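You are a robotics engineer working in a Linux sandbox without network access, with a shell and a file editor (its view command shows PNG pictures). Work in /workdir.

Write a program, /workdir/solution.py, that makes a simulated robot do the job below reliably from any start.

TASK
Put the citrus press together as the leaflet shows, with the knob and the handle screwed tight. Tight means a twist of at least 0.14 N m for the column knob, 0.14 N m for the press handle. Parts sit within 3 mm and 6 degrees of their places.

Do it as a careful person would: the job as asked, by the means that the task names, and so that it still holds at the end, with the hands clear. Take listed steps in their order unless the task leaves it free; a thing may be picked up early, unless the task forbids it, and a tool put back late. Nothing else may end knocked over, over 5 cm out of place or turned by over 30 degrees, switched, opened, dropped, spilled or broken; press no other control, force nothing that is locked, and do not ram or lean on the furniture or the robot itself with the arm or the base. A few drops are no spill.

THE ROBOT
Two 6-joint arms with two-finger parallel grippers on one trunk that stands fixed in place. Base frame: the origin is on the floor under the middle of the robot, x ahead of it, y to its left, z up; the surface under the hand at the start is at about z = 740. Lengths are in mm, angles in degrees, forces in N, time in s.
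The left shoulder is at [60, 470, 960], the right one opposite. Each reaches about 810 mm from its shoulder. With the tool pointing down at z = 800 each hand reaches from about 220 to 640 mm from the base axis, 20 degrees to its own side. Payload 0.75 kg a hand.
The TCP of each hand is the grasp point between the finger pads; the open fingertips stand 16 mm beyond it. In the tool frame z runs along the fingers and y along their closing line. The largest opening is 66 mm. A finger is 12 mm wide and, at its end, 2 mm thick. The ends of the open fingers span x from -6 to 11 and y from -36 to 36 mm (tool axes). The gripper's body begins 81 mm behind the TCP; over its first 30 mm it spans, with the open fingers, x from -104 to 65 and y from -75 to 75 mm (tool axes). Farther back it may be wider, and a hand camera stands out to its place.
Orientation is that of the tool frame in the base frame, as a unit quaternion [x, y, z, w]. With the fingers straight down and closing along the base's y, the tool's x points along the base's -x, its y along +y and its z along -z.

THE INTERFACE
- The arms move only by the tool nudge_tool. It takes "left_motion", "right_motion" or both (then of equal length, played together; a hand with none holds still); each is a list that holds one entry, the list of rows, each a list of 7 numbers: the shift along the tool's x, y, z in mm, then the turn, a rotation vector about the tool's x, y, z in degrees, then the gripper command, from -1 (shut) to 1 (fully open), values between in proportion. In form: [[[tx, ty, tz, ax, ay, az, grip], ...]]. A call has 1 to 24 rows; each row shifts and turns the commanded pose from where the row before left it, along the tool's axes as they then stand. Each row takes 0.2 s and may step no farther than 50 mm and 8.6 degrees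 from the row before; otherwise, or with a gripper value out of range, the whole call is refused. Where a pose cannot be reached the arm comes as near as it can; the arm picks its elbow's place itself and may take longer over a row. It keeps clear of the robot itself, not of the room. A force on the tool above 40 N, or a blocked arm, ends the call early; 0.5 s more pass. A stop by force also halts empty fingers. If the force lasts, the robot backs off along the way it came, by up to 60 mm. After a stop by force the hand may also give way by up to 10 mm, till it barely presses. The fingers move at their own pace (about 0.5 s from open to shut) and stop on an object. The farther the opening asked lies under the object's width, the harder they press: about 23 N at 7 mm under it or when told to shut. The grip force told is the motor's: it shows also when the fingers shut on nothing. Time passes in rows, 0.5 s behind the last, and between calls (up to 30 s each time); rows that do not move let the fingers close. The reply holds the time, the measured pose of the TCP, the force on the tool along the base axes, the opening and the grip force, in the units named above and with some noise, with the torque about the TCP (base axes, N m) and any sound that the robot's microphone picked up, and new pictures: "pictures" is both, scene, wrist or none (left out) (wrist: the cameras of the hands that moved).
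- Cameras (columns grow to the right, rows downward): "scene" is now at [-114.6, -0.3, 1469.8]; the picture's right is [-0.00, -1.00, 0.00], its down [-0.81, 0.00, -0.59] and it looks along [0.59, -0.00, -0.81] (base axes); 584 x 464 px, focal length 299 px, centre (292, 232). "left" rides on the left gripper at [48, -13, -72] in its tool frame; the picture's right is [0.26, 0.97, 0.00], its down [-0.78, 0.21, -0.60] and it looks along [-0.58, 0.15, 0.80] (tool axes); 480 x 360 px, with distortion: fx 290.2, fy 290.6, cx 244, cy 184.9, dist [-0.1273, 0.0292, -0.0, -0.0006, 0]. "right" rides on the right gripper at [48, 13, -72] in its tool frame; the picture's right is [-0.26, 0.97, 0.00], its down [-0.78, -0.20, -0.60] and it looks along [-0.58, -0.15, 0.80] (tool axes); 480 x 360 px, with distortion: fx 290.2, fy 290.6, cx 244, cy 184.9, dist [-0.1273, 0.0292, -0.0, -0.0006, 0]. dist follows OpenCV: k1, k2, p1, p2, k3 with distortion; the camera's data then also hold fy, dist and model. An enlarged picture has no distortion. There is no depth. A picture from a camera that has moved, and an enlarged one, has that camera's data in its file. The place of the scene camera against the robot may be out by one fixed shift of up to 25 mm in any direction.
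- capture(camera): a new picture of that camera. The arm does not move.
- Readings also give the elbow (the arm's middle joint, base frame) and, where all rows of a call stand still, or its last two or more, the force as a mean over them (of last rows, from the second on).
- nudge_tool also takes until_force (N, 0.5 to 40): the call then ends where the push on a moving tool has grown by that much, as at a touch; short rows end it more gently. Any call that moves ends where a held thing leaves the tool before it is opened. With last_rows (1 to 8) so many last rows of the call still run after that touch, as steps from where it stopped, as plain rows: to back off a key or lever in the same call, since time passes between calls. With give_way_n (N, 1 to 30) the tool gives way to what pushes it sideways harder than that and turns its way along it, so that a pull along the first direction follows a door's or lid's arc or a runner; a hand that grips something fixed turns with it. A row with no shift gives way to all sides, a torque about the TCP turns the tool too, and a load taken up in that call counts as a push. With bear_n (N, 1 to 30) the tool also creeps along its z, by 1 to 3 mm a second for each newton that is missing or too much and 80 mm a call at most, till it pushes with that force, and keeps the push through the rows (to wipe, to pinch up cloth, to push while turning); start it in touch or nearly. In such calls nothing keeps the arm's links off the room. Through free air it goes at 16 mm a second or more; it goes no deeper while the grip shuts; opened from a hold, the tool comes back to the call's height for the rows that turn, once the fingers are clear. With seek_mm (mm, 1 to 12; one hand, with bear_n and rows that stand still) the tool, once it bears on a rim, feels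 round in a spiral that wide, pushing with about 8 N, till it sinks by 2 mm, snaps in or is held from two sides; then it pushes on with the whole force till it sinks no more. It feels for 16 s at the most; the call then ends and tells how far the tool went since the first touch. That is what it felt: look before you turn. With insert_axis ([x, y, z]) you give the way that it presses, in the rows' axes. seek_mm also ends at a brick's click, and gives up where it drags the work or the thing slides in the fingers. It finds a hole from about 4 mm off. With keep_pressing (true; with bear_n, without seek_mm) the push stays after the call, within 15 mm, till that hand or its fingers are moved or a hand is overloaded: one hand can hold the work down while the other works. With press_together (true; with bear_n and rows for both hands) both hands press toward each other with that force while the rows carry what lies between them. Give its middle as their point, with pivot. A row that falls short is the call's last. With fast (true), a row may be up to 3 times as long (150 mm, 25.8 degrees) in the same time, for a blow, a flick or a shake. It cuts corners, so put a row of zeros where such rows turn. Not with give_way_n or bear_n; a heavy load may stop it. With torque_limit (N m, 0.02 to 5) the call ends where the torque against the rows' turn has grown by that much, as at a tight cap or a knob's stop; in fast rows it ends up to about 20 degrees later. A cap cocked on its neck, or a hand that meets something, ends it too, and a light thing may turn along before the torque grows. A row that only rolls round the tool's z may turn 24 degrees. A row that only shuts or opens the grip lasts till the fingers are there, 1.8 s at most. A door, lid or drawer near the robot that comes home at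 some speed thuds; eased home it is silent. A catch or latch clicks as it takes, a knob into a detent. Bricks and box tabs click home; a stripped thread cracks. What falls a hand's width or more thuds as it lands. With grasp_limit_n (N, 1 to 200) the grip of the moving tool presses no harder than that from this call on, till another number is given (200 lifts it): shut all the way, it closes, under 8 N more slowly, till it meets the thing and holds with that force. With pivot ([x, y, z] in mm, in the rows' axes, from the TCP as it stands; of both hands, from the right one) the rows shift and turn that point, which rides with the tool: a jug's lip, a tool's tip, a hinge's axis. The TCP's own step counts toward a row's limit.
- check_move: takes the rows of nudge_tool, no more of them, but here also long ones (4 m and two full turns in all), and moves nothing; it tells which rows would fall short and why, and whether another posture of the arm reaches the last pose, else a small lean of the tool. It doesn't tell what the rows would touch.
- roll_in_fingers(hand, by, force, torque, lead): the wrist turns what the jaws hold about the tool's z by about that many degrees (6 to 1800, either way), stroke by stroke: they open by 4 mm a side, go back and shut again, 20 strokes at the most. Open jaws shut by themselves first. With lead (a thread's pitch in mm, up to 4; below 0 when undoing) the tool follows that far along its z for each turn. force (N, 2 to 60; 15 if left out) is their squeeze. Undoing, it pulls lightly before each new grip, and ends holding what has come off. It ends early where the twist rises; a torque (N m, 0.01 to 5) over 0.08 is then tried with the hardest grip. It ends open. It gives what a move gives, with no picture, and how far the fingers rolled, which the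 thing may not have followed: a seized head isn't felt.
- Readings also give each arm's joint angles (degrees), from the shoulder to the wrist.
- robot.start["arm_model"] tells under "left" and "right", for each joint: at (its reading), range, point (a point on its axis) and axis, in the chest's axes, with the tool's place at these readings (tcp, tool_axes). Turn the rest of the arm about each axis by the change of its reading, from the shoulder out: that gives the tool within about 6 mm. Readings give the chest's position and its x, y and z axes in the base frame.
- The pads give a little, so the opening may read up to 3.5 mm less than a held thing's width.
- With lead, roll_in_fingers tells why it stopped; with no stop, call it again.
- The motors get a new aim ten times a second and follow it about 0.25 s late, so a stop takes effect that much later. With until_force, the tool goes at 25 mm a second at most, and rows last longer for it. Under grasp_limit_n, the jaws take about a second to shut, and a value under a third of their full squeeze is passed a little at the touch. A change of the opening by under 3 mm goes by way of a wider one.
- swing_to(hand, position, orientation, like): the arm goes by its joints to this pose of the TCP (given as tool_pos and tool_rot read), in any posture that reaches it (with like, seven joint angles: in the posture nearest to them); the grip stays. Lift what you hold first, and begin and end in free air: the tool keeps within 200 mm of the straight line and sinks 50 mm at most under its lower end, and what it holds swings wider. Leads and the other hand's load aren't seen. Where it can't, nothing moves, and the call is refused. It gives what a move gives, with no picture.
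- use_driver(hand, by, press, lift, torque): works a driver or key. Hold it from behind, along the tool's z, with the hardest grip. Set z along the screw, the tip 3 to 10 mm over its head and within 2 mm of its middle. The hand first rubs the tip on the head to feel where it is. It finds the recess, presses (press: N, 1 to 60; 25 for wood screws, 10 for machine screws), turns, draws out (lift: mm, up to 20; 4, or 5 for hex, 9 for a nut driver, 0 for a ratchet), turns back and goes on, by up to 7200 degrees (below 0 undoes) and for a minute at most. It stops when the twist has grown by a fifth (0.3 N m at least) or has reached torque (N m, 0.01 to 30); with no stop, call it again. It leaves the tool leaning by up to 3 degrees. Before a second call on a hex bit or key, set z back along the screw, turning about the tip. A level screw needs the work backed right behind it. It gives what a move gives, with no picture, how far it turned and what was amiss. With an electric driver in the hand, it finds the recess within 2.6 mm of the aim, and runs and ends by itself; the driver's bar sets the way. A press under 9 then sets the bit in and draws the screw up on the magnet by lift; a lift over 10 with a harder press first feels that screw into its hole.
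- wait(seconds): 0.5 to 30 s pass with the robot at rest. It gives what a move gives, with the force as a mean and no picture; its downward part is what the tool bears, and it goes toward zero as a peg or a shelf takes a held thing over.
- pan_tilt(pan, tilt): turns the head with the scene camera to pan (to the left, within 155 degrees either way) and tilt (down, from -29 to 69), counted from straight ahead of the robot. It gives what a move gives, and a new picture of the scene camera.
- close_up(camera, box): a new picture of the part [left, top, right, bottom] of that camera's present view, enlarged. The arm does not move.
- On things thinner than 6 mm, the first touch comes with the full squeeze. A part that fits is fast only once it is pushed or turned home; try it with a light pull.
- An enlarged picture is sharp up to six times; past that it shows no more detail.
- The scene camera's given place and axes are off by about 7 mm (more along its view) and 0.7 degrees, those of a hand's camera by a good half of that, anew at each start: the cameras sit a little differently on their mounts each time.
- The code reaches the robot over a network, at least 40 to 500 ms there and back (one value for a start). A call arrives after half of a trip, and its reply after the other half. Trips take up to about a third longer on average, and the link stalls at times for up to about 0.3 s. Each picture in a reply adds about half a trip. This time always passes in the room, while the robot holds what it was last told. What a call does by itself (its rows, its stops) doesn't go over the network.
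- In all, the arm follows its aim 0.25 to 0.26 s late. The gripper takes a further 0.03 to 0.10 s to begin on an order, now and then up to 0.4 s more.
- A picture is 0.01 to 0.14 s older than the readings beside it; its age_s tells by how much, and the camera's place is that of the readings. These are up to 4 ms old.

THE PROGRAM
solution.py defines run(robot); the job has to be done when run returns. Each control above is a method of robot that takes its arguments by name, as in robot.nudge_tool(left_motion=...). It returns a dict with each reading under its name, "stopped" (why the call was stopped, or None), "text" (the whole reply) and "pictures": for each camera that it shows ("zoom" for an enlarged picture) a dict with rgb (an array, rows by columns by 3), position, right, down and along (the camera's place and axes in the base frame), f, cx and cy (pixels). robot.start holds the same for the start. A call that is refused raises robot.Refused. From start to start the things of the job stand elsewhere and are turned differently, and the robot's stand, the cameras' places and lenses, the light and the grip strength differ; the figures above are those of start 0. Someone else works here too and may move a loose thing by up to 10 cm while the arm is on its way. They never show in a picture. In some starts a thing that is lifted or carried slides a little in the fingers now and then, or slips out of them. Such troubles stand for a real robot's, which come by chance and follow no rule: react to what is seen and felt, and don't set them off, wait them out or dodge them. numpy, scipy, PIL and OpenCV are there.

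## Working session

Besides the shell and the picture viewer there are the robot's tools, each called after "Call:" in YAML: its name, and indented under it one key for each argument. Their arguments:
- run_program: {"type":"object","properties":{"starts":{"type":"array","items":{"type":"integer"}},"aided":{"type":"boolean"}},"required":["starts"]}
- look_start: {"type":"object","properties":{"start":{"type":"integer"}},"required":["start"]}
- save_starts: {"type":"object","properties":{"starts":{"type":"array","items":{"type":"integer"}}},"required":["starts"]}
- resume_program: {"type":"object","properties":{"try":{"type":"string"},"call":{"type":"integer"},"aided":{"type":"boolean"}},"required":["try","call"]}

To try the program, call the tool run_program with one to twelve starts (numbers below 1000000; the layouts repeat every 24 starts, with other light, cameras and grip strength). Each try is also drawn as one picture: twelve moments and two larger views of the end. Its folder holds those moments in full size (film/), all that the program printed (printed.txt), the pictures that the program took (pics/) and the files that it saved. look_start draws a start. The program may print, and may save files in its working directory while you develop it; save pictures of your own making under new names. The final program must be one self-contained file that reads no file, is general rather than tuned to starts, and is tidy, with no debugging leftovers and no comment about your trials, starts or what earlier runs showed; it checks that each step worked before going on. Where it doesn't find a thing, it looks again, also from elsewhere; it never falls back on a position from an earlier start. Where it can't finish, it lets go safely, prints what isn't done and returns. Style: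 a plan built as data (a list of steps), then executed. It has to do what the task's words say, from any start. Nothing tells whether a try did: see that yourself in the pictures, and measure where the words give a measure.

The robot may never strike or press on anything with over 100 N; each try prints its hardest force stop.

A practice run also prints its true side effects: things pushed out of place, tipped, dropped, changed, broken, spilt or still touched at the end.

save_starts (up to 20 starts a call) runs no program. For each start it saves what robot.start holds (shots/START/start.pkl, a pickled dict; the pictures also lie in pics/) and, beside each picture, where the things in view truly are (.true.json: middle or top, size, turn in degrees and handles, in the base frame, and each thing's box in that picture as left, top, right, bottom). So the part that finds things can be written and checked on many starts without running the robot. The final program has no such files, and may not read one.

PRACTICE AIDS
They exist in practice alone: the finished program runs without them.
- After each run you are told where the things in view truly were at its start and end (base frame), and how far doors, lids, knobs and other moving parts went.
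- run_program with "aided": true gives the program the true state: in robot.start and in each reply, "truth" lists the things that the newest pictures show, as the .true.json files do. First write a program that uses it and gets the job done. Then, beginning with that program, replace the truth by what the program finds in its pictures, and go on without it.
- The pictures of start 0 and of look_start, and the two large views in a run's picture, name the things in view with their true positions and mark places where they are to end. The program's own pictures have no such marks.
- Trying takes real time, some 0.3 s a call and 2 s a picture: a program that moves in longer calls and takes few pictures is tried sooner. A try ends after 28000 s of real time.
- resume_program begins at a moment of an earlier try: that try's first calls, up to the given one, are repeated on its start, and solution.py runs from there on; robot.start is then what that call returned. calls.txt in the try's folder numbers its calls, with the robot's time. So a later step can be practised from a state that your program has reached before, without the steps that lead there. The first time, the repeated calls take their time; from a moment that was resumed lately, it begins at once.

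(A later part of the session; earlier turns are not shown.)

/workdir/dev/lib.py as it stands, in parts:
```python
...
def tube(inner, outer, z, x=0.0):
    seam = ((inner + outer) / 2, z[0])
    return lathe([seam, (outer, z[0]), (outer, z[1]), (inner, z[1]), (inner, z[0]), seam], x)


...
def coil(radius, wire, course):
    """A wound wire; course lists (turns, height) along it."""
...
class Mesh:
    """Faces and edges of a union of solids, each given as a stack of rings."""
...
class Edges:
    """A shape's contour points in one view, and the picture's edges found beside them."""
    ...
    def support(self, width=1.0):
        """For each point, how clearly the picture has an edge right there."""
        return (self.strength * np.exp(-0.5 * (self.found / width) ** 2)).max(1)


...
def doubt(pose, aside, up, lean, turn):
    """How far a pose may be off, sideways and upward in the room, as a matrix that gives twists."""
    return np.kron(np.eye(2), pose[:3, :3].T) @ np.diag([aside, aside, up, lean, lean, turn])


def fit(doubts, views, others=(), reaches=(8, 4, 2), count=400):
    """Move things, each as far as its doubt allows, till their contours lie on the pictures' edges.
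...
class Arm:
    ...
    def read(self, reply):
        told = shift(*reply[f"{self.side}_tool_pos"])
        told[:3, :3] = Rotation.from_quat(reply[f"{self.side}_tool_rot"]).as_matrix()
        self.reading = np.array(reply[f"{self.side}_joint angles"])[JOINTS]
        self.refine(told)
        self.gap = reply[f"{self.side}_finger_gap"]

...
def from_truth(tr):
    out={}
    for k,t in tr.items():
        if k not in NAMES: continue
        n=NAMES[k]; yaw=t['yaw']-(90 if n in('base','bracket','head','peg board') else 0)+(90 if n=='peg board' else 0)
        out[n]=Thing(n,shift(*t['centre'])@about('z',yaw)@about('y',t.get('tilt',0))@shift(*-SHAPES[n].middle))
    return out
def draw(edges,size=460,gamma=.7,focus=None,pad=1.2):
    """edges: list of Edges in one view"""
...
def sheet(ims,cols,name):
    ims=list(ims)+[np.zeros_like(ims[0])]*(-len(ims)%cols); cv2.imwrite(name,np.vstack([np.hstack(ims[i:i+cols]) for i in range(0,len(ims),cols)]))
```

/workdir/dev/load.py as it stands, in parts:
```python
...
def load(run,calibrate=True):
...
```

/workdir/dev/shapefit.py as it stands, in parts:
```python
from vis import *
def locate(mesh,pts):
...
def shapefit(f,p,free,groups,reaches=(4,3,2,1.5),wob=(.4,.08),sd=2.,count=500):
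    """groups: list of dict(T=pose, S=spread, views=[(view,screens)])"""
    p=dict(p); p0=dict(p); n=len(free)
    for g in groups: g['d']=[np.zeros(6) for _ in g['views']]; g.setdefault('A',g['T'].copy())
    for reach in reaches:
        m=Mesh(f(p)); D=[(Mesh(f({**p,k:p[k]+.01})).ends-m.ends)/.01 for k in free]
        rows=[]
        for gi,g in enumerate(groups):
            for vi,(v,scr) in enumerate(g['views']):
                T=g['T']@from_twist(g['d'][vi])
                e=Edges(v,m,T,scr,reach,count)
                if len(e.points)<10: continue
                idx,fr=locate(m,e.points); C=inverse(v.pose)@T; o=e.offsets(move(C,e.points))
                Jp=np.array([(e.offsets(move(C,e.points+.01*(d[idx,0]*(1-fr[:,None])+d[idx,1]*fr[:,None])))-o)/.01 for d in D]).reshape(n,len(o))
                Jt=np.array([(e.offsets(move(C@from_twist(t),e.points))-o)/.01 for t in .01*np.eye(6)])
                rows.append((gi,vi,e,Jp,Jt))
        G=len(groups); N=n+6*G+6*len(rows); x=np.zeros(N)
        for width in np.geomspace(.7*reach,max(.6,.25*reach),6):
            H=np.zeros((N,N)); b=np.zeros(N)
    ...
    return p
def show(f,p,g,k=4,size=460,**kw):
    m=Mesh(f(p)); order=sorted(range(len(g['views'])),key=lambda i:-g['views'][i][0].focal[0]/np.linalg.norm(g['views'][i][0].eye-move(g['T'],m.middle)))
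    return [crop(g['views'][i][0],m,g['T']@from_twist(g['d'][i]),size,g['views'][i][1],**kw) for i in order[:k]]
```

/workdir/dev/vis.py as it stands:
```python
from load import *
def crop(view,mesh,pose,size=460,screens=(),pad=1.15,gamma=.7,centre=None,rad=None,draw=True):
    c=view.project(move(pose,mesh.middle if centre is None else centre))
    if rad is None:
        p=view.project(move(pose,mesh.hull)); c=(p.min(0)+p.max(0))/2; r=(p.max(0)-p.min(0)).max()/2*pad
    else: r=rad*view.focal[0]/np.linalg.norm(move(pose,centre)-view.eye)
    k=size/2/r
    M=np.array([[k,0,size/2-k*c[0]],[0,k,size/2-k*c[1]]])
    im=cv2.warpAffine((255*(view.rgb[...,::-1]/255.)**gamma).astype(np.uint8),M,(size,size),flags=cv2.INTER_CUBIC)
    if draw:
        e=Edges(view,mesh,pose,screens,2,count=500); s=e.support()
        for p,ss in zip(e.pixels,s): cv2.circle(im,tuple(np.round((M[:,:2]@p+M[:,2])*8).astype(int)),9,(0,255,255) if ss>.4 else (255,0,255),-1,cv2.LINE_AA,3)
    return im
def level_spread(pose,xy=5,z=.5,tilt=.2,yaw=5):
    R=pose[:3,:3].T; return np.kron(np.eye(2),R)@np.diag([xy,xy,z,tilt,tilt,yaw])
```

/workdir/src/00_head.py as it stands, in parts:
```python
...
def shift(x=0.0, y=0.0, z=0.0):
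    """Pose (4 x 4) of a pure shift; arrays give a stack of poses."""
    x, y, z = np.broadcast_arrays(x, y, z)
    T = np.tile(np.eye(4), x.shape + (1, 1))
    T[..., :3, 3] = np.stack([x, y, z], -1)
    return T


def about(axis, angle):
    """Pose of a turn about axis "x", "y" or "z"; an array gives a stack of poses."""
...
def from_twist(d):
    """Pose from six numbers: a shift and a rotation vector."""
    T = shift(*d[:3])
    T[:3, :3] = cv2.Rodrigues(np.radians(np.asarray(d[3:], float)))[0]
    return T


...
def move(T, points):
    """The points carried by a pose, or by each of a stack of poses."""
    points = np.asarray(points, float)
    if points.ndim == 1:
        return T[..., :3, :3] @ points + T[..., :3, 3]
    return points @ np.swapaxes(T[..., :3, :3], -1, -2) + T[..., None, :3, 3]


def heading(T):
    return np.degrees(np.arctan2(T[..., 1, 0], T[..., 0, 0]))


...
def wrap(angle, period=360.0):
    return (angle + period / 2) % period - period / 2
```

View /workdir/tmp/a.png

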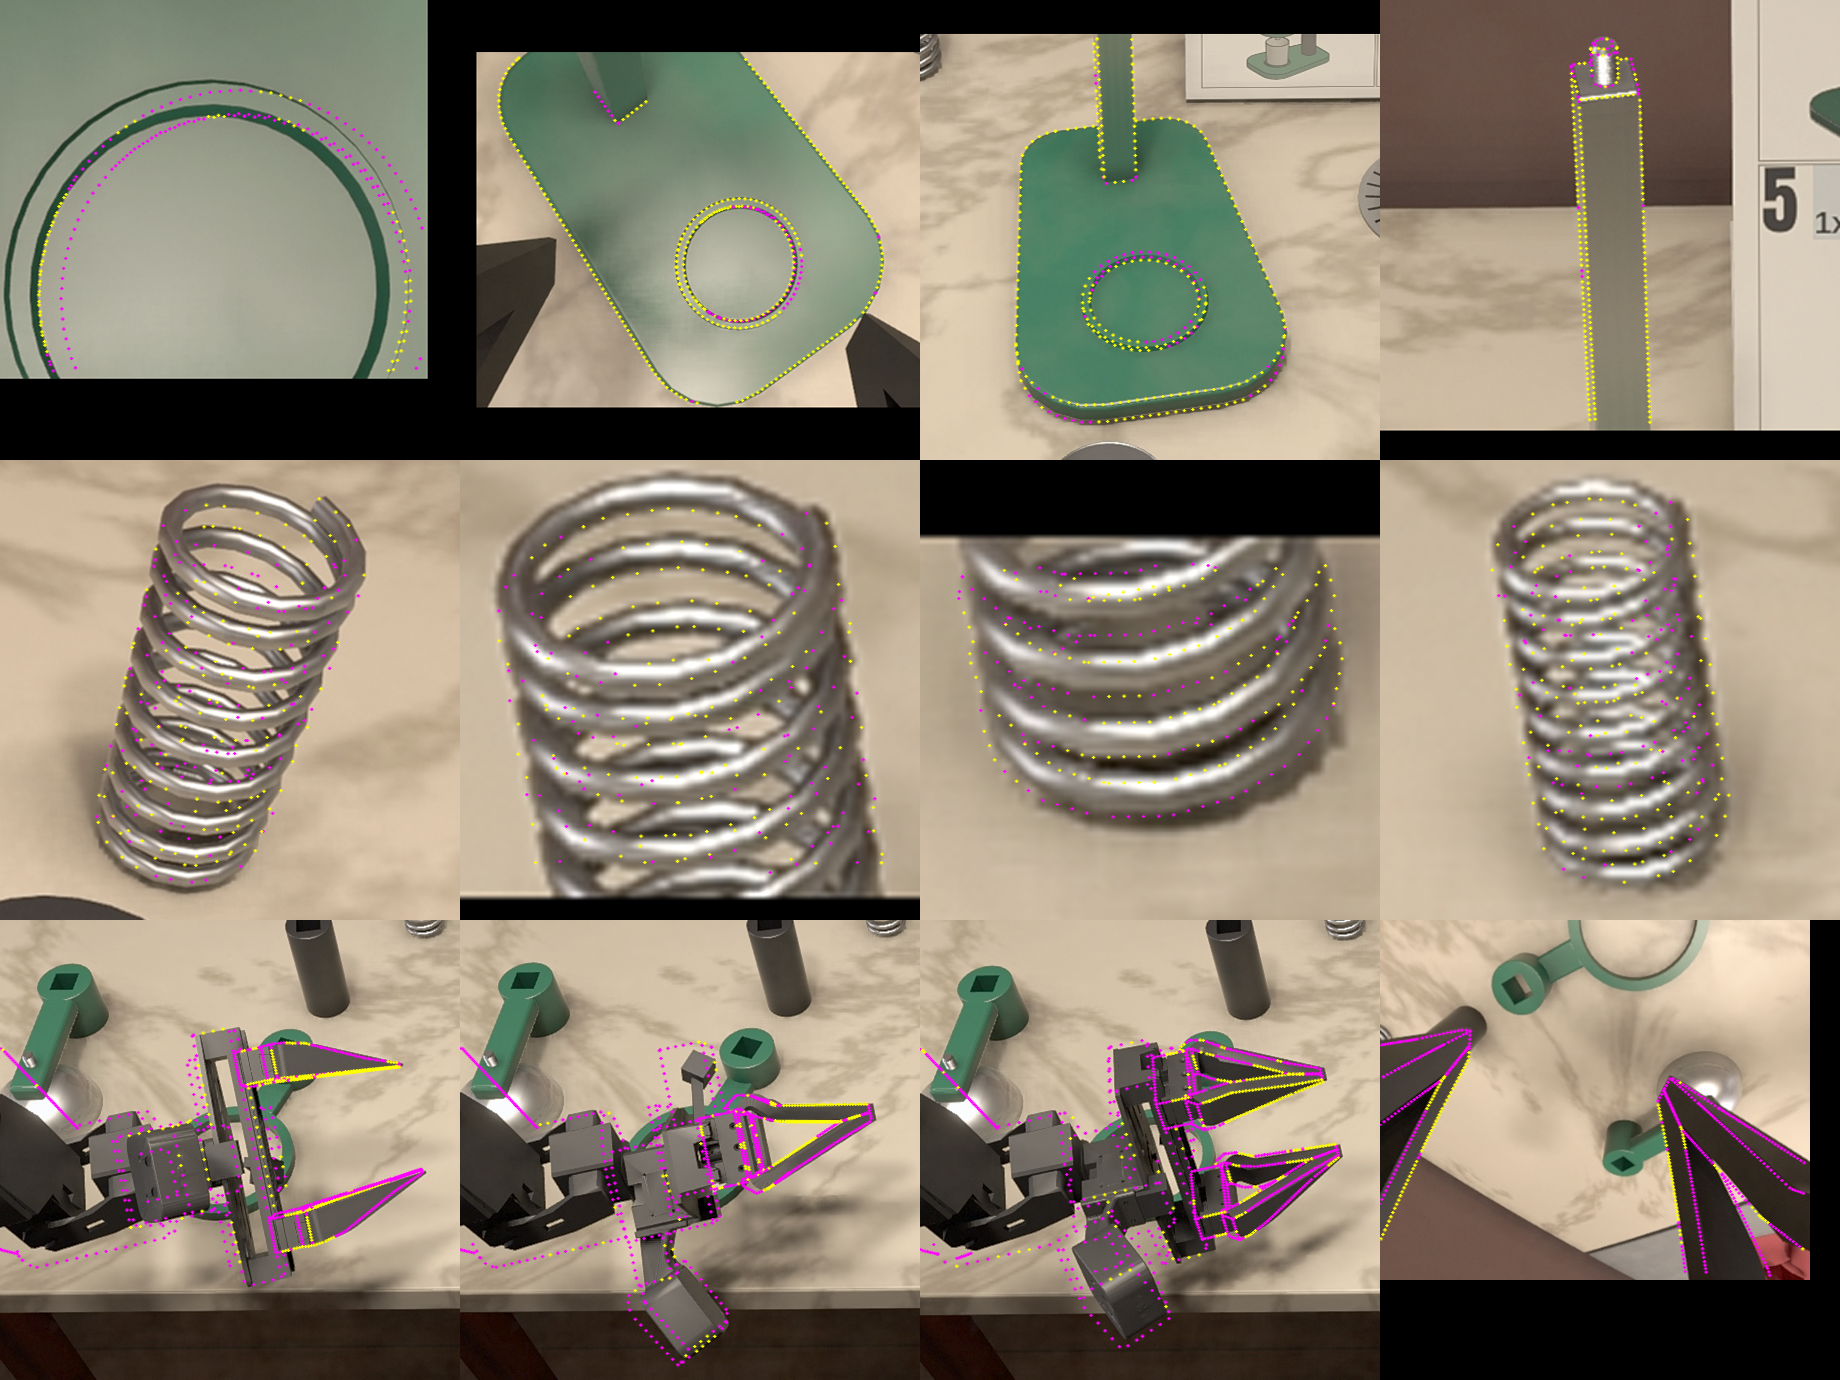

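```bash
cd /workdir/dev; sed -i 's/^from vis import \*/from load import */; s/e=Edges(v,m,T,scr,reach,count)/e=Edges(v,v.pose,m,T,scr,reach,count)/' shapefit.py; python - <<'E'
s=open('shapefit.py').read(); a=s.index('def show(')
s=s[:a]+'''def show(f,p,g,k=4,size=460):
    m=Mesh(f(p)); order=sorted(range(len(g['views'])),key=lambda i:-g['views'][i][0].focal[0]/np.linalg.norm(g['views'][i][0].eye-move(g['T'],m.middle)))
    return [draw([Edges(g['views'][i][0],g['views'][i][0].pose,m,g['T']@from_twist(g['d'][i]),g['views'][i][1],2,900)],size) for i in order[:k]]
'''
open('shapefit.py','w').write(s)
E
cat > t2.py <<'E'
from shapefit import *
cal,scene,looks,truth=load('007'); W=from_truth(truth)
vs=scene[:3]+scene[15:17]+looks[:15]; t=W['base']; fit({t:doubt(t.pose,5,.5,.1,5)},vs,W.values())
f=lambda p:[tube(p['si'],p['so'],(15,p['sh']),95)]
best=[]
for si,so,sh in itertools.product((27,28,29),(30.5,31.5,32.5),(17,18)):
    g=dict(T=t.pose,S=doubt(t.pose,.5,.2,.05,.1),views=[(v,[]) for v in (looks[14],looks[15],scene[16])])
    import io,contextlib
    with contextlib.redirect_stdout(io.StringIO()): p=shapefit(f,dict(si=si,so=so,sh=sh),['si','so','sh'],[g],reaches=(8,4,2),wob=(.5,.03))
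    m=Mesh(f(p)); s=np.mean([Edges(v,v.pose,m,g['T']@from_twist(d),[],2,400).support().mean() for (v,_),d in zip(g['views'],g['d'])]); best.append((s,p,g))
best.sort(key=lambda b:-b[0]); print([(round(s,2),{k:round(float(v),2) for k,v in p.items()}) for s,p,g in best[:3]]); ims=show(f,best[0][1],best[0][2],3,600)
t=W['spring']; T0=shift(-.5,3)@t.pose; best=[]
for N in (9,9.5,10):
  f=lambda p:[coil(p['r'],p['w'],[(0,p['z0']),(1,p['za']),(N-1,p['zb']),(N,p['z1'])])]
  for dy in (0,180):
    T=T0@about('z',dy); g=dict(T=T,S=doubt(T,2,.3,.1,10),views=[(v,[]) for v in (looks[17],scene[15],scene[16],scene[1])])
    p=shapefit(f,dict(r=16,w=1.8,z0=1.8,za=5.5,zb=69.5,z1=73.2),['r','w','z0','za','zb','z1'],[g],reaches=(8,5,4,3,2),wob=(.5,.03),count=1000,sd=1)
    m=Mesh(f(p)); s=np.mean([Edges(v,v.pose,m,g['T']@from_twist(d),[],2,900).support().mean() for (v,_),d in zip(g['views'],g['d'])]); print(N,dy,s,wrap(heading(g['T'])-heading(T0))); best.append((s,show(f,p,g,3,600)))
sheet(ims+max(best,key=lambda b:b[0])[1],3,'/workdir/tmp/a.png')
E
python t2.py
```

```text
[(np.float64(0.81), {'si': 29.55, 'so': 32.58, 'sh': 14.98}), (np.float64(0.81), {'si': 29.56, 'so': 32.59, 'sh': 14.99}), (np.float64(0.81), {'si': 27.82, 'so': 32.65, 'sh': 15.12})]
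  r=16.12(0.03) w=1.57(0.01) z0=1.67(0.39) za=5.59(0.35) zb=69.25(0.31) z1=73.20(0.31)
9 0 0.5800827299795797 1.0735847024151894
  r=16.68(0.03) w=0.57(0.01) z0=2.75(0.37) za=3.64(0.35) zb=68.34(0.31) z1=72.34(0.31)
9 180 0.47774958830566694 178.44890703846028
  r=15.85(0.03) w=1.96(0.02) z0=3.41(0.39) za=2.69(0.36) zb=70.14(0.31) z1=72.10(0.31)
9.5 0 0.5811030935058501 -4.463830774907819
  r=16.06(0.03) w=1.57(0.01) z0=2.90(0.36) za=2.40(0.35) zb=70.12(0.31) z1=74.14(0.31)
9.5 180 0.6180341483170365 -179.83107499470702
  r=16.17(0.03) w=1.64(0.01) z0=2.29(0.39) za=3.19(0.35) zb=69.78(0.31) z1=74.42(0.31)
10 0 0.5606595918097076 0.9323125159575056
  r=15.92(0.03) w=1.73(0.02) z0=2.82(0.37) za=4.21(0.35) zb=70.04(0.31) z1=72.18(0.31)
10 180 0.5363756335370699 179.38441401416827
```

View /workdir/tmp/a.png

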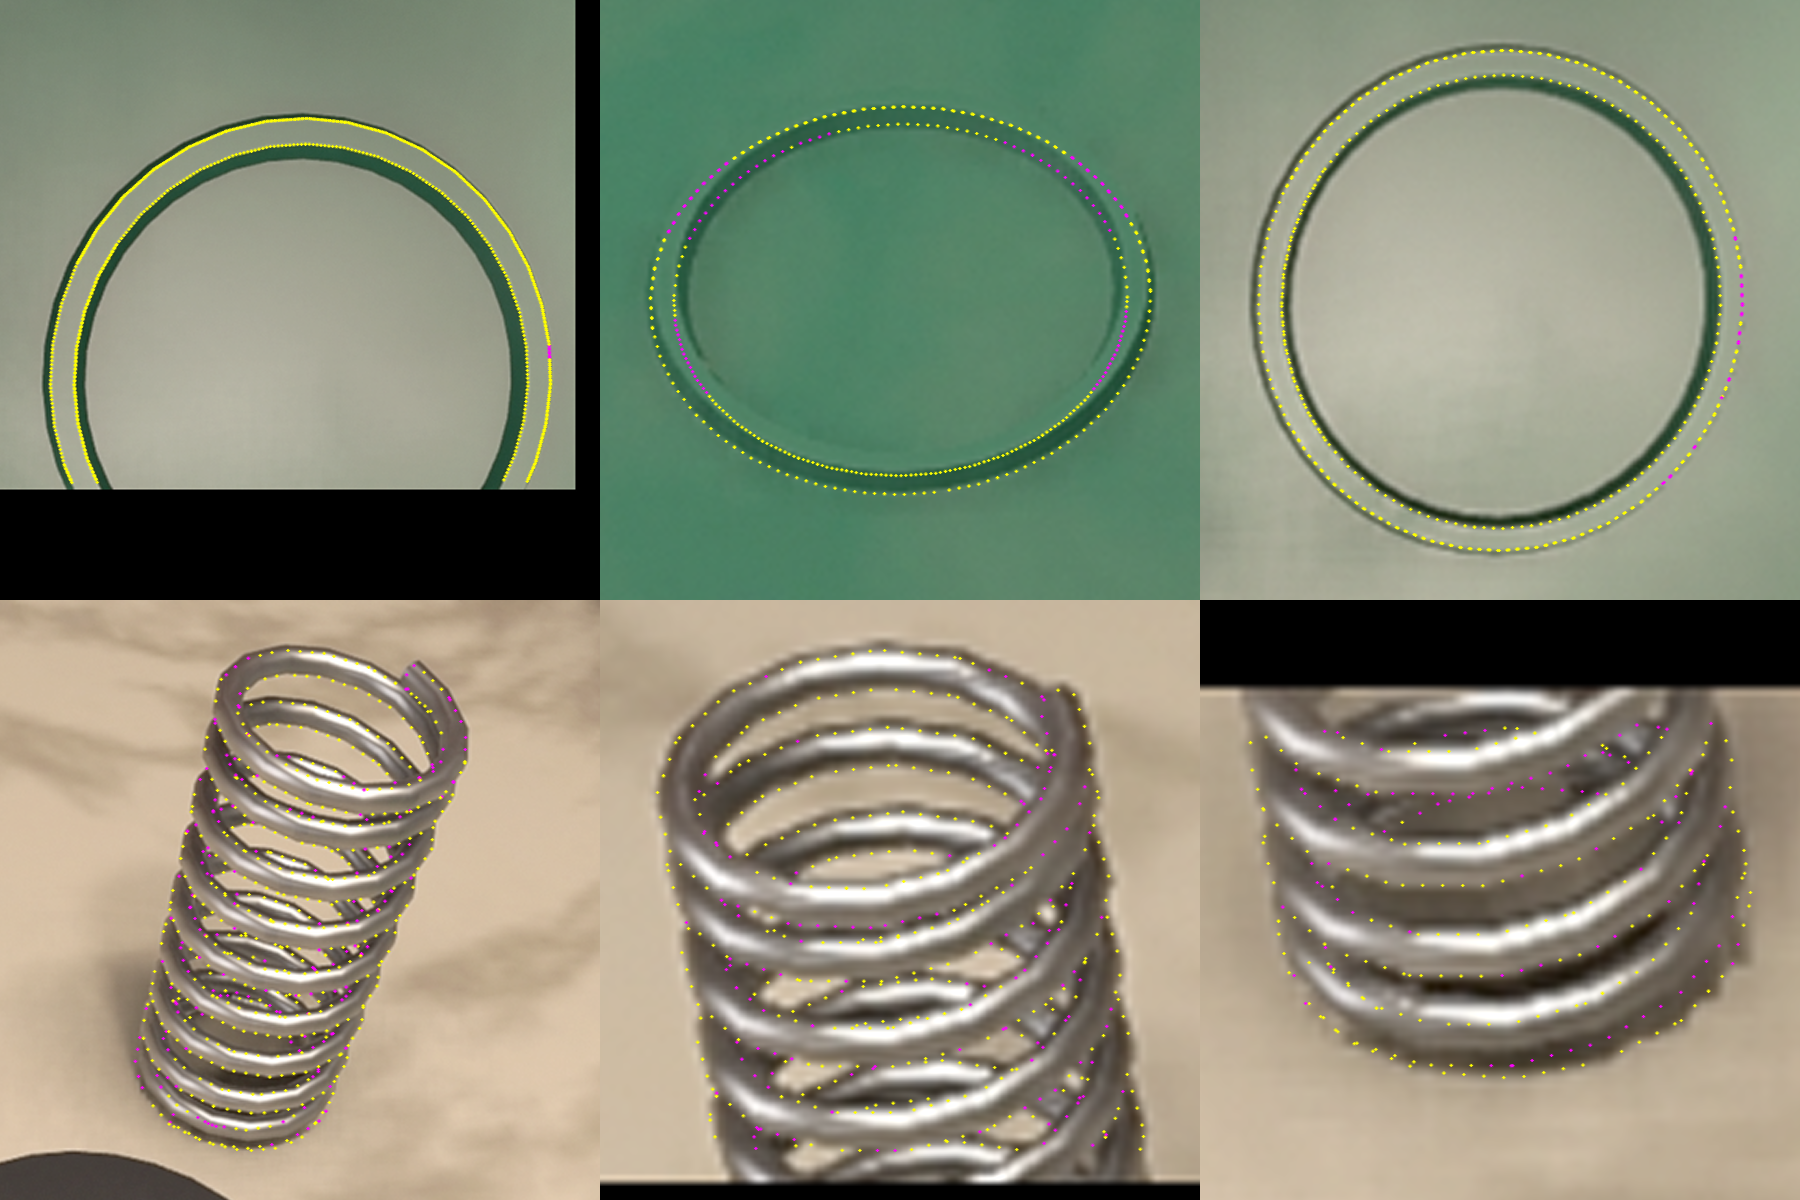

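```bash
cd /workdir; wc -l src/*.py dev/*.py; cat build.sh; cat src/00_head.py src/10_chain.py src/20_view.py
```

```text
    95 src/00_head.py
    66 src/10_chain.py
   227 src/20_view.py
   130 src/30_shape.py
    66 src/35_parts.py
   125 src/40_fit.py
   169 src/50_rig.py
    41 dev/ba0.py
    65 dev/devtools.py
    42 dev/exp1.py
    14 dev/exp2.py
    27 dev/exp3.py
    47 dev/exp4.py
    26 dev/expbase.py
    17 dev/fing.py
    46 dev/fit0.py
    39 dev/geo.py
    34 dev/geo2.py
    22 dev/geo3.py
    44 dev/kin0.py
    23 dev/lag.py
   943 dev/lib.py
    41 dev/load.py
    43 dev/obs0.py
   101 dev/reg0.py
    45 dev/shapefit.py
    11 dev/t1.py
    39 dev/t10.py
    19 dev/t2.py
     4 dev/t3.py
     2 dev/t4.py
     8 dev/t5.py
    16 dev/t6.py
    20 dev/t7.py
    13 dev/t8.py
    31 dev/t9.py
    15 dev/vis.py
  2716 total
#!/bin/bash
# usage: build.sh [experiment file]   -> solution.py ; always refreshes dev/lib.py
cd /workdir; cat src/*.py dev/devtools.py > dev/lib.py
if [ -n "$1" ]; then cat dev/lib.py "$1" > solution.py; else cat src/*.py > solution.py; fi
"""Put the citrus press together as its leaflet shows.

The program first calibrates cameras and arms against the veins of the table top. It finds
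the parts by fitting their shapes to pictures, plans a grip for each, carries it to its place,
guides it home and checks by eye that it sits there. Lengths are in mm, angles in degrees.
"""
import copy
import itertools
from dataclasses import dataclass, field
from functools import cached_property

import cv2
import numpy as np
from numpy.lib.stride_tricks import sliding_window_view
from scipy.linalg import block_diag
from scipy.signal import fftconvolve
from scipy.spatial import ConvexHull
from scipy.spatial.transform import Rotation

SIDES = ("left", "right")
TABLE = 740.0


class Trouble(Exception):
    """Something did not go as planned."""


# ---------------------------------------------------------------- geometry

def unit(v):
    return v / np.maximum(np.linalg.norm(v, axis=-1, keepdims=True), 1e-12)


def shift(x=0.0, y=0.0, z=0.0):
    """Pose (4 x 4) of a pure shift; arrays give a stack of poses."""
    x, y, z = np.broadcast_arrays(x, y, z)
    T = np.tile(np.eye(4), x.shape + (1, 1))
    T[..., :3, 3] = np.stack([x, y, z], -1)
    return T


def about(axis, angle):
    """Pose of a turn about axis "x", "y" or "z"; an array gives a stack of poses."""
    a = np.radians(angle)
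    i, j = {"x": (1, 2), "y": (2, 0), "z": (0, 1)}[axis]
    T = np.tile(np.eye(4), np.shape(a) + (1, 1))
    T[..., i, i] = T[..., j, j] = np.cos(a)
    T[..., j, i] = np.sin(a)
    T[..., i, j] = -np.sin(a)
    return T


def from_twist(d):
    """Pose from six numbers: a shift and a rotation vector."""
    T = shift(*d[:3])
    T[:3, :3] = cv2.Rodrigues(np.radians(np.asarray(d[3:], float)))[0]
    return T


def to_twist(T):
    turn = Rotation.from_matrix(T[..., :3, :3]).as_rotvec(degrees=True)
    return np.concatenate([T[..., :3, 3], turn], -1)


def from_axes(axes, position):
    T = shift(*position)
    u, _, v = np.linalg.svd(np.transpose(axes))
    T[:3, :3] = u @ v
    return T


def inverse(T):
    return np.linalg.inv(T)


def move(T, points):
    """The points carried by a pose, or by each of a stack of poses."""
    points = np.asarray(points, float)
    if points.ndim == 1:
        return T[..., :3, :3] @ points + T[..., :3, 3]
    return points @ np.swapaxes(T[..., :3, :3], -1, -2) + T[..., None, :3, 3]


def heading(T):
    return np.degrees(np.arctan2(T[..., 1, 0], T[..., 0, 0]))


def angle_between(a, b):
    return np.degrees(np.arccos(np.clip((unit(a) * unit(b)).sum(-1), -1, 1)))


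def wrap(angle, period=360.0):
    return (angle + period / 2) % period - period / 2


# ---------------------------------------------------------------- kinematics

JOINTS = [0, 1, 3, 4, 5, 6]     # the third of the seven angles in a reading is no joint


class Chain:
    """Waist, shoulder, elbow and a three-joint wrist, measured off the robot's arm model."""

    def __init__(self, model, chest):
        points = np.array(model["point"])
        self.limits = np.array(model["range"])[JOINTS]
        self.root = shift(*(points[1] + np.round(chest)))
        self.sign = np.sign(model["axis"][0][2])
        upper = points[3] - points[1]
        self.upper = np.linalg.norm(upper)
        self.bend = angle_between(upper, np.array([0, 0, 1.0])) * np.sign(upper[0]) - model["at"][1]
        self.fore = np.linalg.norm(points[5] - points[3])
        self.hand = np.linalg.norm(model["tcp"] - points[5])

    def frames(self, q):
        """Poses of the elbow, the wrist and the tool."""
        q = np.moveaxis(np.asarray(q, float), -1, 0)
        elbow = (self.root @ about("z", self.sign * q[0]) @ about("y", q[1] + self.bend)
                 @ shift(z=self.upper) @ about("y", q[2] - self.bend - 90))
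        wrist = elbow @ shift(self.fore) @ about("x", self.sign * q[3])
        tool = (wrist @ about("y", q[4]) @ about("x", self.sign * q[5])
                @ shift(self.hand) @ about("y", 90))
        return elbow, wrist, tool

    def tool(self, q):
        return self.frames(q)[2]

    def postures(self, T):
        """Joint angles for both turns of the wrist (last but one axis); NaN beyond reach."""
        T = inverse(self.root) @ T
        wrist = T[..., :3, 3] - self.hand * T[..., :3, 2]
        d = np.linalg.norm(wrist, axis=-1)
        a, b = self.upper, self.fore
        with np.errstate(invalid="ignore"):
            at_shoulder = np.degrees(np.arccos((a * a + d * d - b * b) / (2 * a * d)))
            at_wrist = np.degrees(np.arccos((b * b + d * d - a * a) / (2 * b * d)))
        azimuth = np.degrees(np.arctan2(wrist[..., 1], wrist[..., 0]))
        rise = np.degrees(np.arcsin(wrist[..., 2] / d))
        shoulder = 90 - rise - at_shoulder - self.bend
        pitch = at_wrist - rise
        M = about("y", -pitch) @ about("z", -azimuth) @ T @ about("y", -90)
        found = []
        for s in (1, -1):
            hand = np.degrees([self.sign * np.arctan2(s * M[..., 1, 0], -s * M[..., 2, 0]),
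                               s * np.arccos(np.clip(M[..., 0, 0], -1, 1)),
                               self.sign * np.arctan2(s * M[..., 0, 1], s * M[..., 0, 2])])
            found.append(np.stack([self.sign * azimuth, shoulder, pitch - shoulder + 90, *hand], -1))
        return np.stack(found, -2)

    def solve(self, T, near):
        """The posture for this tool pose that lies nearest to the given one."""
        near = np.asarray(near, float)[..., None, :]
        q = near + wrap(self.postures(T) - near)
        pick = np.nan_to_num(np.abs(q - near).sum(-1)).argmin(-1)
        return np.take_along_axis(q, pick[..., None, None], -2)[..., 0, :]

    def jacobian(self, q):
        """Shift and turn of the tool, in its own axes, for each degree of each joint."""
        return to_twist(inverse(self.tool(q)) @ self.tool(q + 0.01 * np.eye(6))).T / 0.01


# ---------------------------------------------------------------- pictures

class View:
    """One picture with its lens and the pose of its camera."""

    def __init__(self, picture):
        self.rgb = picture["rgb"]
        self.size = np.array(self.rgb.shape[1::-1])
        self.told = from_axes([picture[k] for k in ("right", "down", "along")], picture["position"])
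        self.pose = self.told
        self.focal = np.array([picture["f"], picture.get("fy", picture["f"])])
        self.centre = np.array([picture["cx"], picture["cy"]]) - 0.5
        self.dist = np.array(picture.get("dist", np.zeros(5)), float)
        self.side = None        # the hand that carries the camera, if any
        self.hands = {}         # side -> (joint readings, finger gap) when it was taken
        self.frames = {}        # side -> poses of the elbow, the wrist and the tool then

    @property
    def eye(self):
        return self.pose[:3, 3]

    @cached_property
    def light(self):
        """The picture with its gamma undone, so that a blurred edge stays in its place."""
        return blur((self.rgb / 255.0) ** 2.2, 0.7)

    @cached_property
    def slopes(self):
        """Slopes of the brightness to the right and downward, for each colour."""
        return [cv2.Sobel(self.light, -1, *order, scale=1 / 8) for order in ((1, 0), (0, 1))]

    def pixels(self, local):
        """Pixels of points given in the camera's own axes."""
        depth = np.maximum(local[..., 2], 1e-3)
        x, y = local[..., 0] / depth, local[..., 1] / depth
        if self.dist.any():
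            k1, k2, p1, p2, _ = self.dist
            r2 = np.minimum(x * x + y * y, 2.0)
            gain = 1 + k1 * r2 + k2 * r2 * r2 + 2 * (p1 * y + p2 * x)
            x, y = gain * x + p2 * r2, gain * y + p1 * r2
        return np.stack([x, y], -1) * self.focal + self.centre

    def project(self, points):
        return self.pixels((np.asarray(points, float) - self.eye) @ self.pose[:3, :3])

    def inside(self, pixels, border=2):
        within = (pixels >= border) & (pixels < self.size - 1 - border)
        return within[..., 0] & within[..., 1]

    def sample(self, image, pixels):
        pixels = np.asarray(pixels, np.float32)
        return cv2.remap(image, pixels[..., 0], pixels[..., 1], cv2.INTER_LINEAR,
                         borderMode=cv2.BORDER_REPLICATE)

    def on_level(self, pixel, z):
        """The point at height z that an undistorted picture shows at this pixel."""
        return meet_level(self.pose, np.append((pixel - self.centre) / self.focal, 1), z)


def meet_level(camera, rays, z):
    """Where rays, given in a camera's axes, meet the level z."""
    d = rays @ camera[:3, :3].T
    return camera[:3, 3] + d * (z - camera[2, 3]) / d[..., 2:]


def log_colour(rgb):
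    return np.log(rgb.astype(np.float32) + 6)


def chroma(colour):
    return colour[..., :2] - colour[..., 1:]


def blur(image, sigma):
    return cv2.GaussianBlur(np.asarray(image, np.float32), (0, 0), sigma)


# ---------------------------------------------------------------- calibration

WORK_AREA = ((190, 790), (-600, 690))       # x and y range that the arms can serve


class TableMap:
    """The veins of the table top as the scene camera sees them, laid out flat."""

    def __init__(self, views, step):
        self.step, self.camera = step, views[0].pose
        x, y = np.meshgrid(*[np.arange(*span, step) for span in WORK_AREA], indexing="ij")
        self.grid = np.stack([x, y, np.full(x.shape, TABLE)], -1)
        colour, seen = np.zeros(self.grid.shape, np.float32), np.zeros(x.shape, bool)
        for view in views:
            flat, shown = self.flatten(view)
            both = shown & seen
            if both.any():
                flat += np.median(colour[both] - flat[both], axis=0)
            colour[shown & ~seen] = flat[shown & ~seen]
            seen |= shown
        self.veins, self.bare = self.find_veins(colour, seen, seen)

    def flatten(self, view):
        local = (self.grid - view.eye) @ view.pose[:3, :3]
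        pixels = view.pixels(local)
        shown = view.inside(pixels) & (local[..., 2] > 30)
        if view.side:
            shown &= np.linalg.norm(local, axis=-1) < min(600, 3.5 * (view.eye[2] - TABLE))
        return view.sample(blur(log_colour(view.rgb), self.step / 3), pixels), shown

    def find_veins(self, colour, shown, likely):
        """Fine contrast of the cells that have the table's colour, and which cells those are."""
        light = colour.mean(-1)
        top = colour[likely & (light >= np.percentile(light[likely], 55))]
        top = np.median(top, axis=0)
        bare = shown & (np.abs(chroma(colour - top)).max(-1) < 0.12) & (light > top.mean() - 0.6)
        bare = cv2.erode(bare.astype(np.uint8), np.ones((int(8 / self.step),) * 2)).astype(np.float32)
        fine, broad = (blur(light * bare, s / self.step) / (blur(bare, s / self.step) + 1e-6)
                       for s in (self.step, 7.5))
        return np.clip((fine - broad) * bare, -0.08, 0.08), bare

    def match(self, view, patch, search, tolerance):
        """Rays of a hand picture and of the scene camera to the same veins, with their weights."""
        colour, shown = self.flatten(view)
        likely = shown & (self.bare > 0)
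        if likely.sum() < 400:
            return None
        veins, bare = self.find_veins(colour, shown, likely)
        half, reach = int(patch / 2 / self.step), int(search / self.step)
        marks, masks = (sliding_window_view(image, (2 * half + 1,) * 2)[::half, ::half] for image in (veins, bare))
        rich = (masks.mean((2, 3)) > 0.6) & (marks.std((2, 3)) > 0.004)
        if rich.sum() < 10:
            return None
        marks, masks = marks[rich][:, ::-1, ::-1], masks[rich][:, ::-1, ::-1]
        near = sliding_window_view(np.pad(self.veins, reach), (2 * (half + reach) + 1,) * 2)[::half, ::half][rich]
        power = fftconvolve(near * near, masks, "valid", (1, 2)).clip(0) + 1e-3
        likes = fftconvolve(near, marks, "valid", (1, 2)) / np.sqrt(power * (marks ** 2).sum((1, 2), keepdims=True))
        found = []
        for like, here in zip(likes, self.grid[tuple(half * (np.argwhere(rich).T + 1))]):
            a, b = np.unravel_index(like.argmax(), like.shape)
            if like[a, b] < 0.6 or min(a, b) == 0 or max(a, b) == 2 * reach:
                continue
            w = like[a - 1:a + 2, b - 1:b + 2]
            mixed = (w[0, 2] + w[2, 0] - w[0, 0] - w[2, 2]) / 4
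            sharp = np.array([[2 * w[1, 1] - w[0, 1] - w[2, 1], mixed], [mixed, 2 * w[1, 1] - w[1, 0] - w[1, 2]]])
            if np.linalg.eigvalsh(sharp)[0] > 0.01:
                peak = np.linalg.solve(sharp, [w[2, 1] - w[0, 1], w[1, 2] - w[1, 0]]) / 2 + [a, b] - reach
                weight = np.linalg.cholesky(sharp / (1.1 - like[a, b])).T / self.step
                found.append((here, here + [*peak * self.step, 0], weight))
        if len(found) < 10:
            return None
        here, there, weight = map(np.array, zip(*found))
        _, agree = cv2.findHomography(here[:, :2], there[:, :2], cv2.RANSAC, tolerance)
        agree = agree.ravel() > 0
        if agree.sum() < 10:
            return None
        return move(inverse(view.pose), here[agree]), move(inverse(self.camera), there[agree]), weight[agree]


def robust_step(residuals, x, spread, scale):
    """Solve the linearised problem, with outliers weighted down and x held to zero by its spread."""
    r = residuals(x)
    J = np.array([residuals(x + d) - r for d in 0.01 * np.eye(len(x))]) / 0.01
    prior, step = np.diag((0.5 / spread) ** 2), np.zeros(len(x))
    for width in np.geomspace(8 * scale, scale, 10):
        weighted = J / (1 + ((r + step @ J) / width) ** 2)
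        step = -np.linalg.solve(weighted @ J.T + prior, weighted @ r + prior @ x)
    return x + step


class Calibration:
    """Errors of the scene camera's pose and, for each arm, of its joint readings, its camera and its foot."""

    SPREAD = np.array([20] * 3 + [1] * 3 + 2 * ([2.5] * 6 + [3.5] * 3 + [0.4] * 3 + [2] * 3 + [0.3] * 2))

    def __init__(self, start):
        self.told_chains, self.told_mounts = {}, {}
        for side in SIDES:
            model = start["arm_model"][side]
            self.told_chains[side] = Chain(model, start["chest position"])
            tool = from_axes(model["tool_axes"], model["tcp"] + np.round(start["chest position"]))
            self.told_mounts[side] = inverse(tool) @ View(start["pictures"][side]).told
        self.assume(np.zeros(len(self.SPREAD)))

    def assume(self, errors):
        self.errors, self.scene = errors, from_twist(errors[:6])
        self.offsets, self.mounts, self.chains = {}, {}, {}
        for side, own in zip(SIDES, errors[6:].reshape(2, -1)):
            self.offsets[side] = own[:6]
            self.mounts[side] = self.told_mounts[side] @ from_twist(own[6:12])
            self.chains[side] = copy.copy(self.told_chains[side])
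            self.chains[side].root = self.told_chains[side].root @ from_twist([*own[12:], 0])

    def camera(self, view):
        if view.side is None:
            return view.told @ self.scene
        return self.chains[view.side].tool(view.hands[view.side][0] + self.offsets[view.side]) @ self.mounts[view.side]

    def place(self, view):
        """Note in a view where its camera and the arms truly were."""
        view.pose = self.camera(view)
        view.frames = {side: self.chains[side].frames(view.hands[side][0] + self.offsets[side]) for side in SIDES}
        return view

    def adjust(self, scene, looks):
        """Make the hand pictures agree with the scene pictures on where the veins lie."""
        for step, patch, search, tolerance in ((3, 66, 75, 7), (1.5, 42, 12, 3), (1.5, 36, 5, 1.5)):
            for view in scene + looks:
                self.place(view)
            table = TableMap(scene, step)
            pairs = [(view, table.match(view, patch, search, tolerance)) for view in looks]
            pairs = [(view, rays) for view, rays in pairs if rays]

            def gaps(view, rays):
                here = meet_level(self.camera(view), rays[0], TABLE)
                there = meet_level(self.camera(scene[0]), rays[1], TABLE)
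                return np.einsum("nij,nj->ni", rays[2], (here - there)[:, :2])

            def residuals(errors):
                self.assume(errors)
                return np.concatenate([gaps(*pair).ravel() for pair in pairs])

            for scale in (2.0, 0.5, 0.25) if pairs else ():
                self.assume(robust_step(residuals, self.errors, self.SPREAD, scale))
        for view in scene + looks:
            self.place(view)
        good = [view.side for view, rays in pairs if np.median(np.abs(gaps(view, rays))) < 0.3]
        return {side: good.count(side) for side in SIDES}
```

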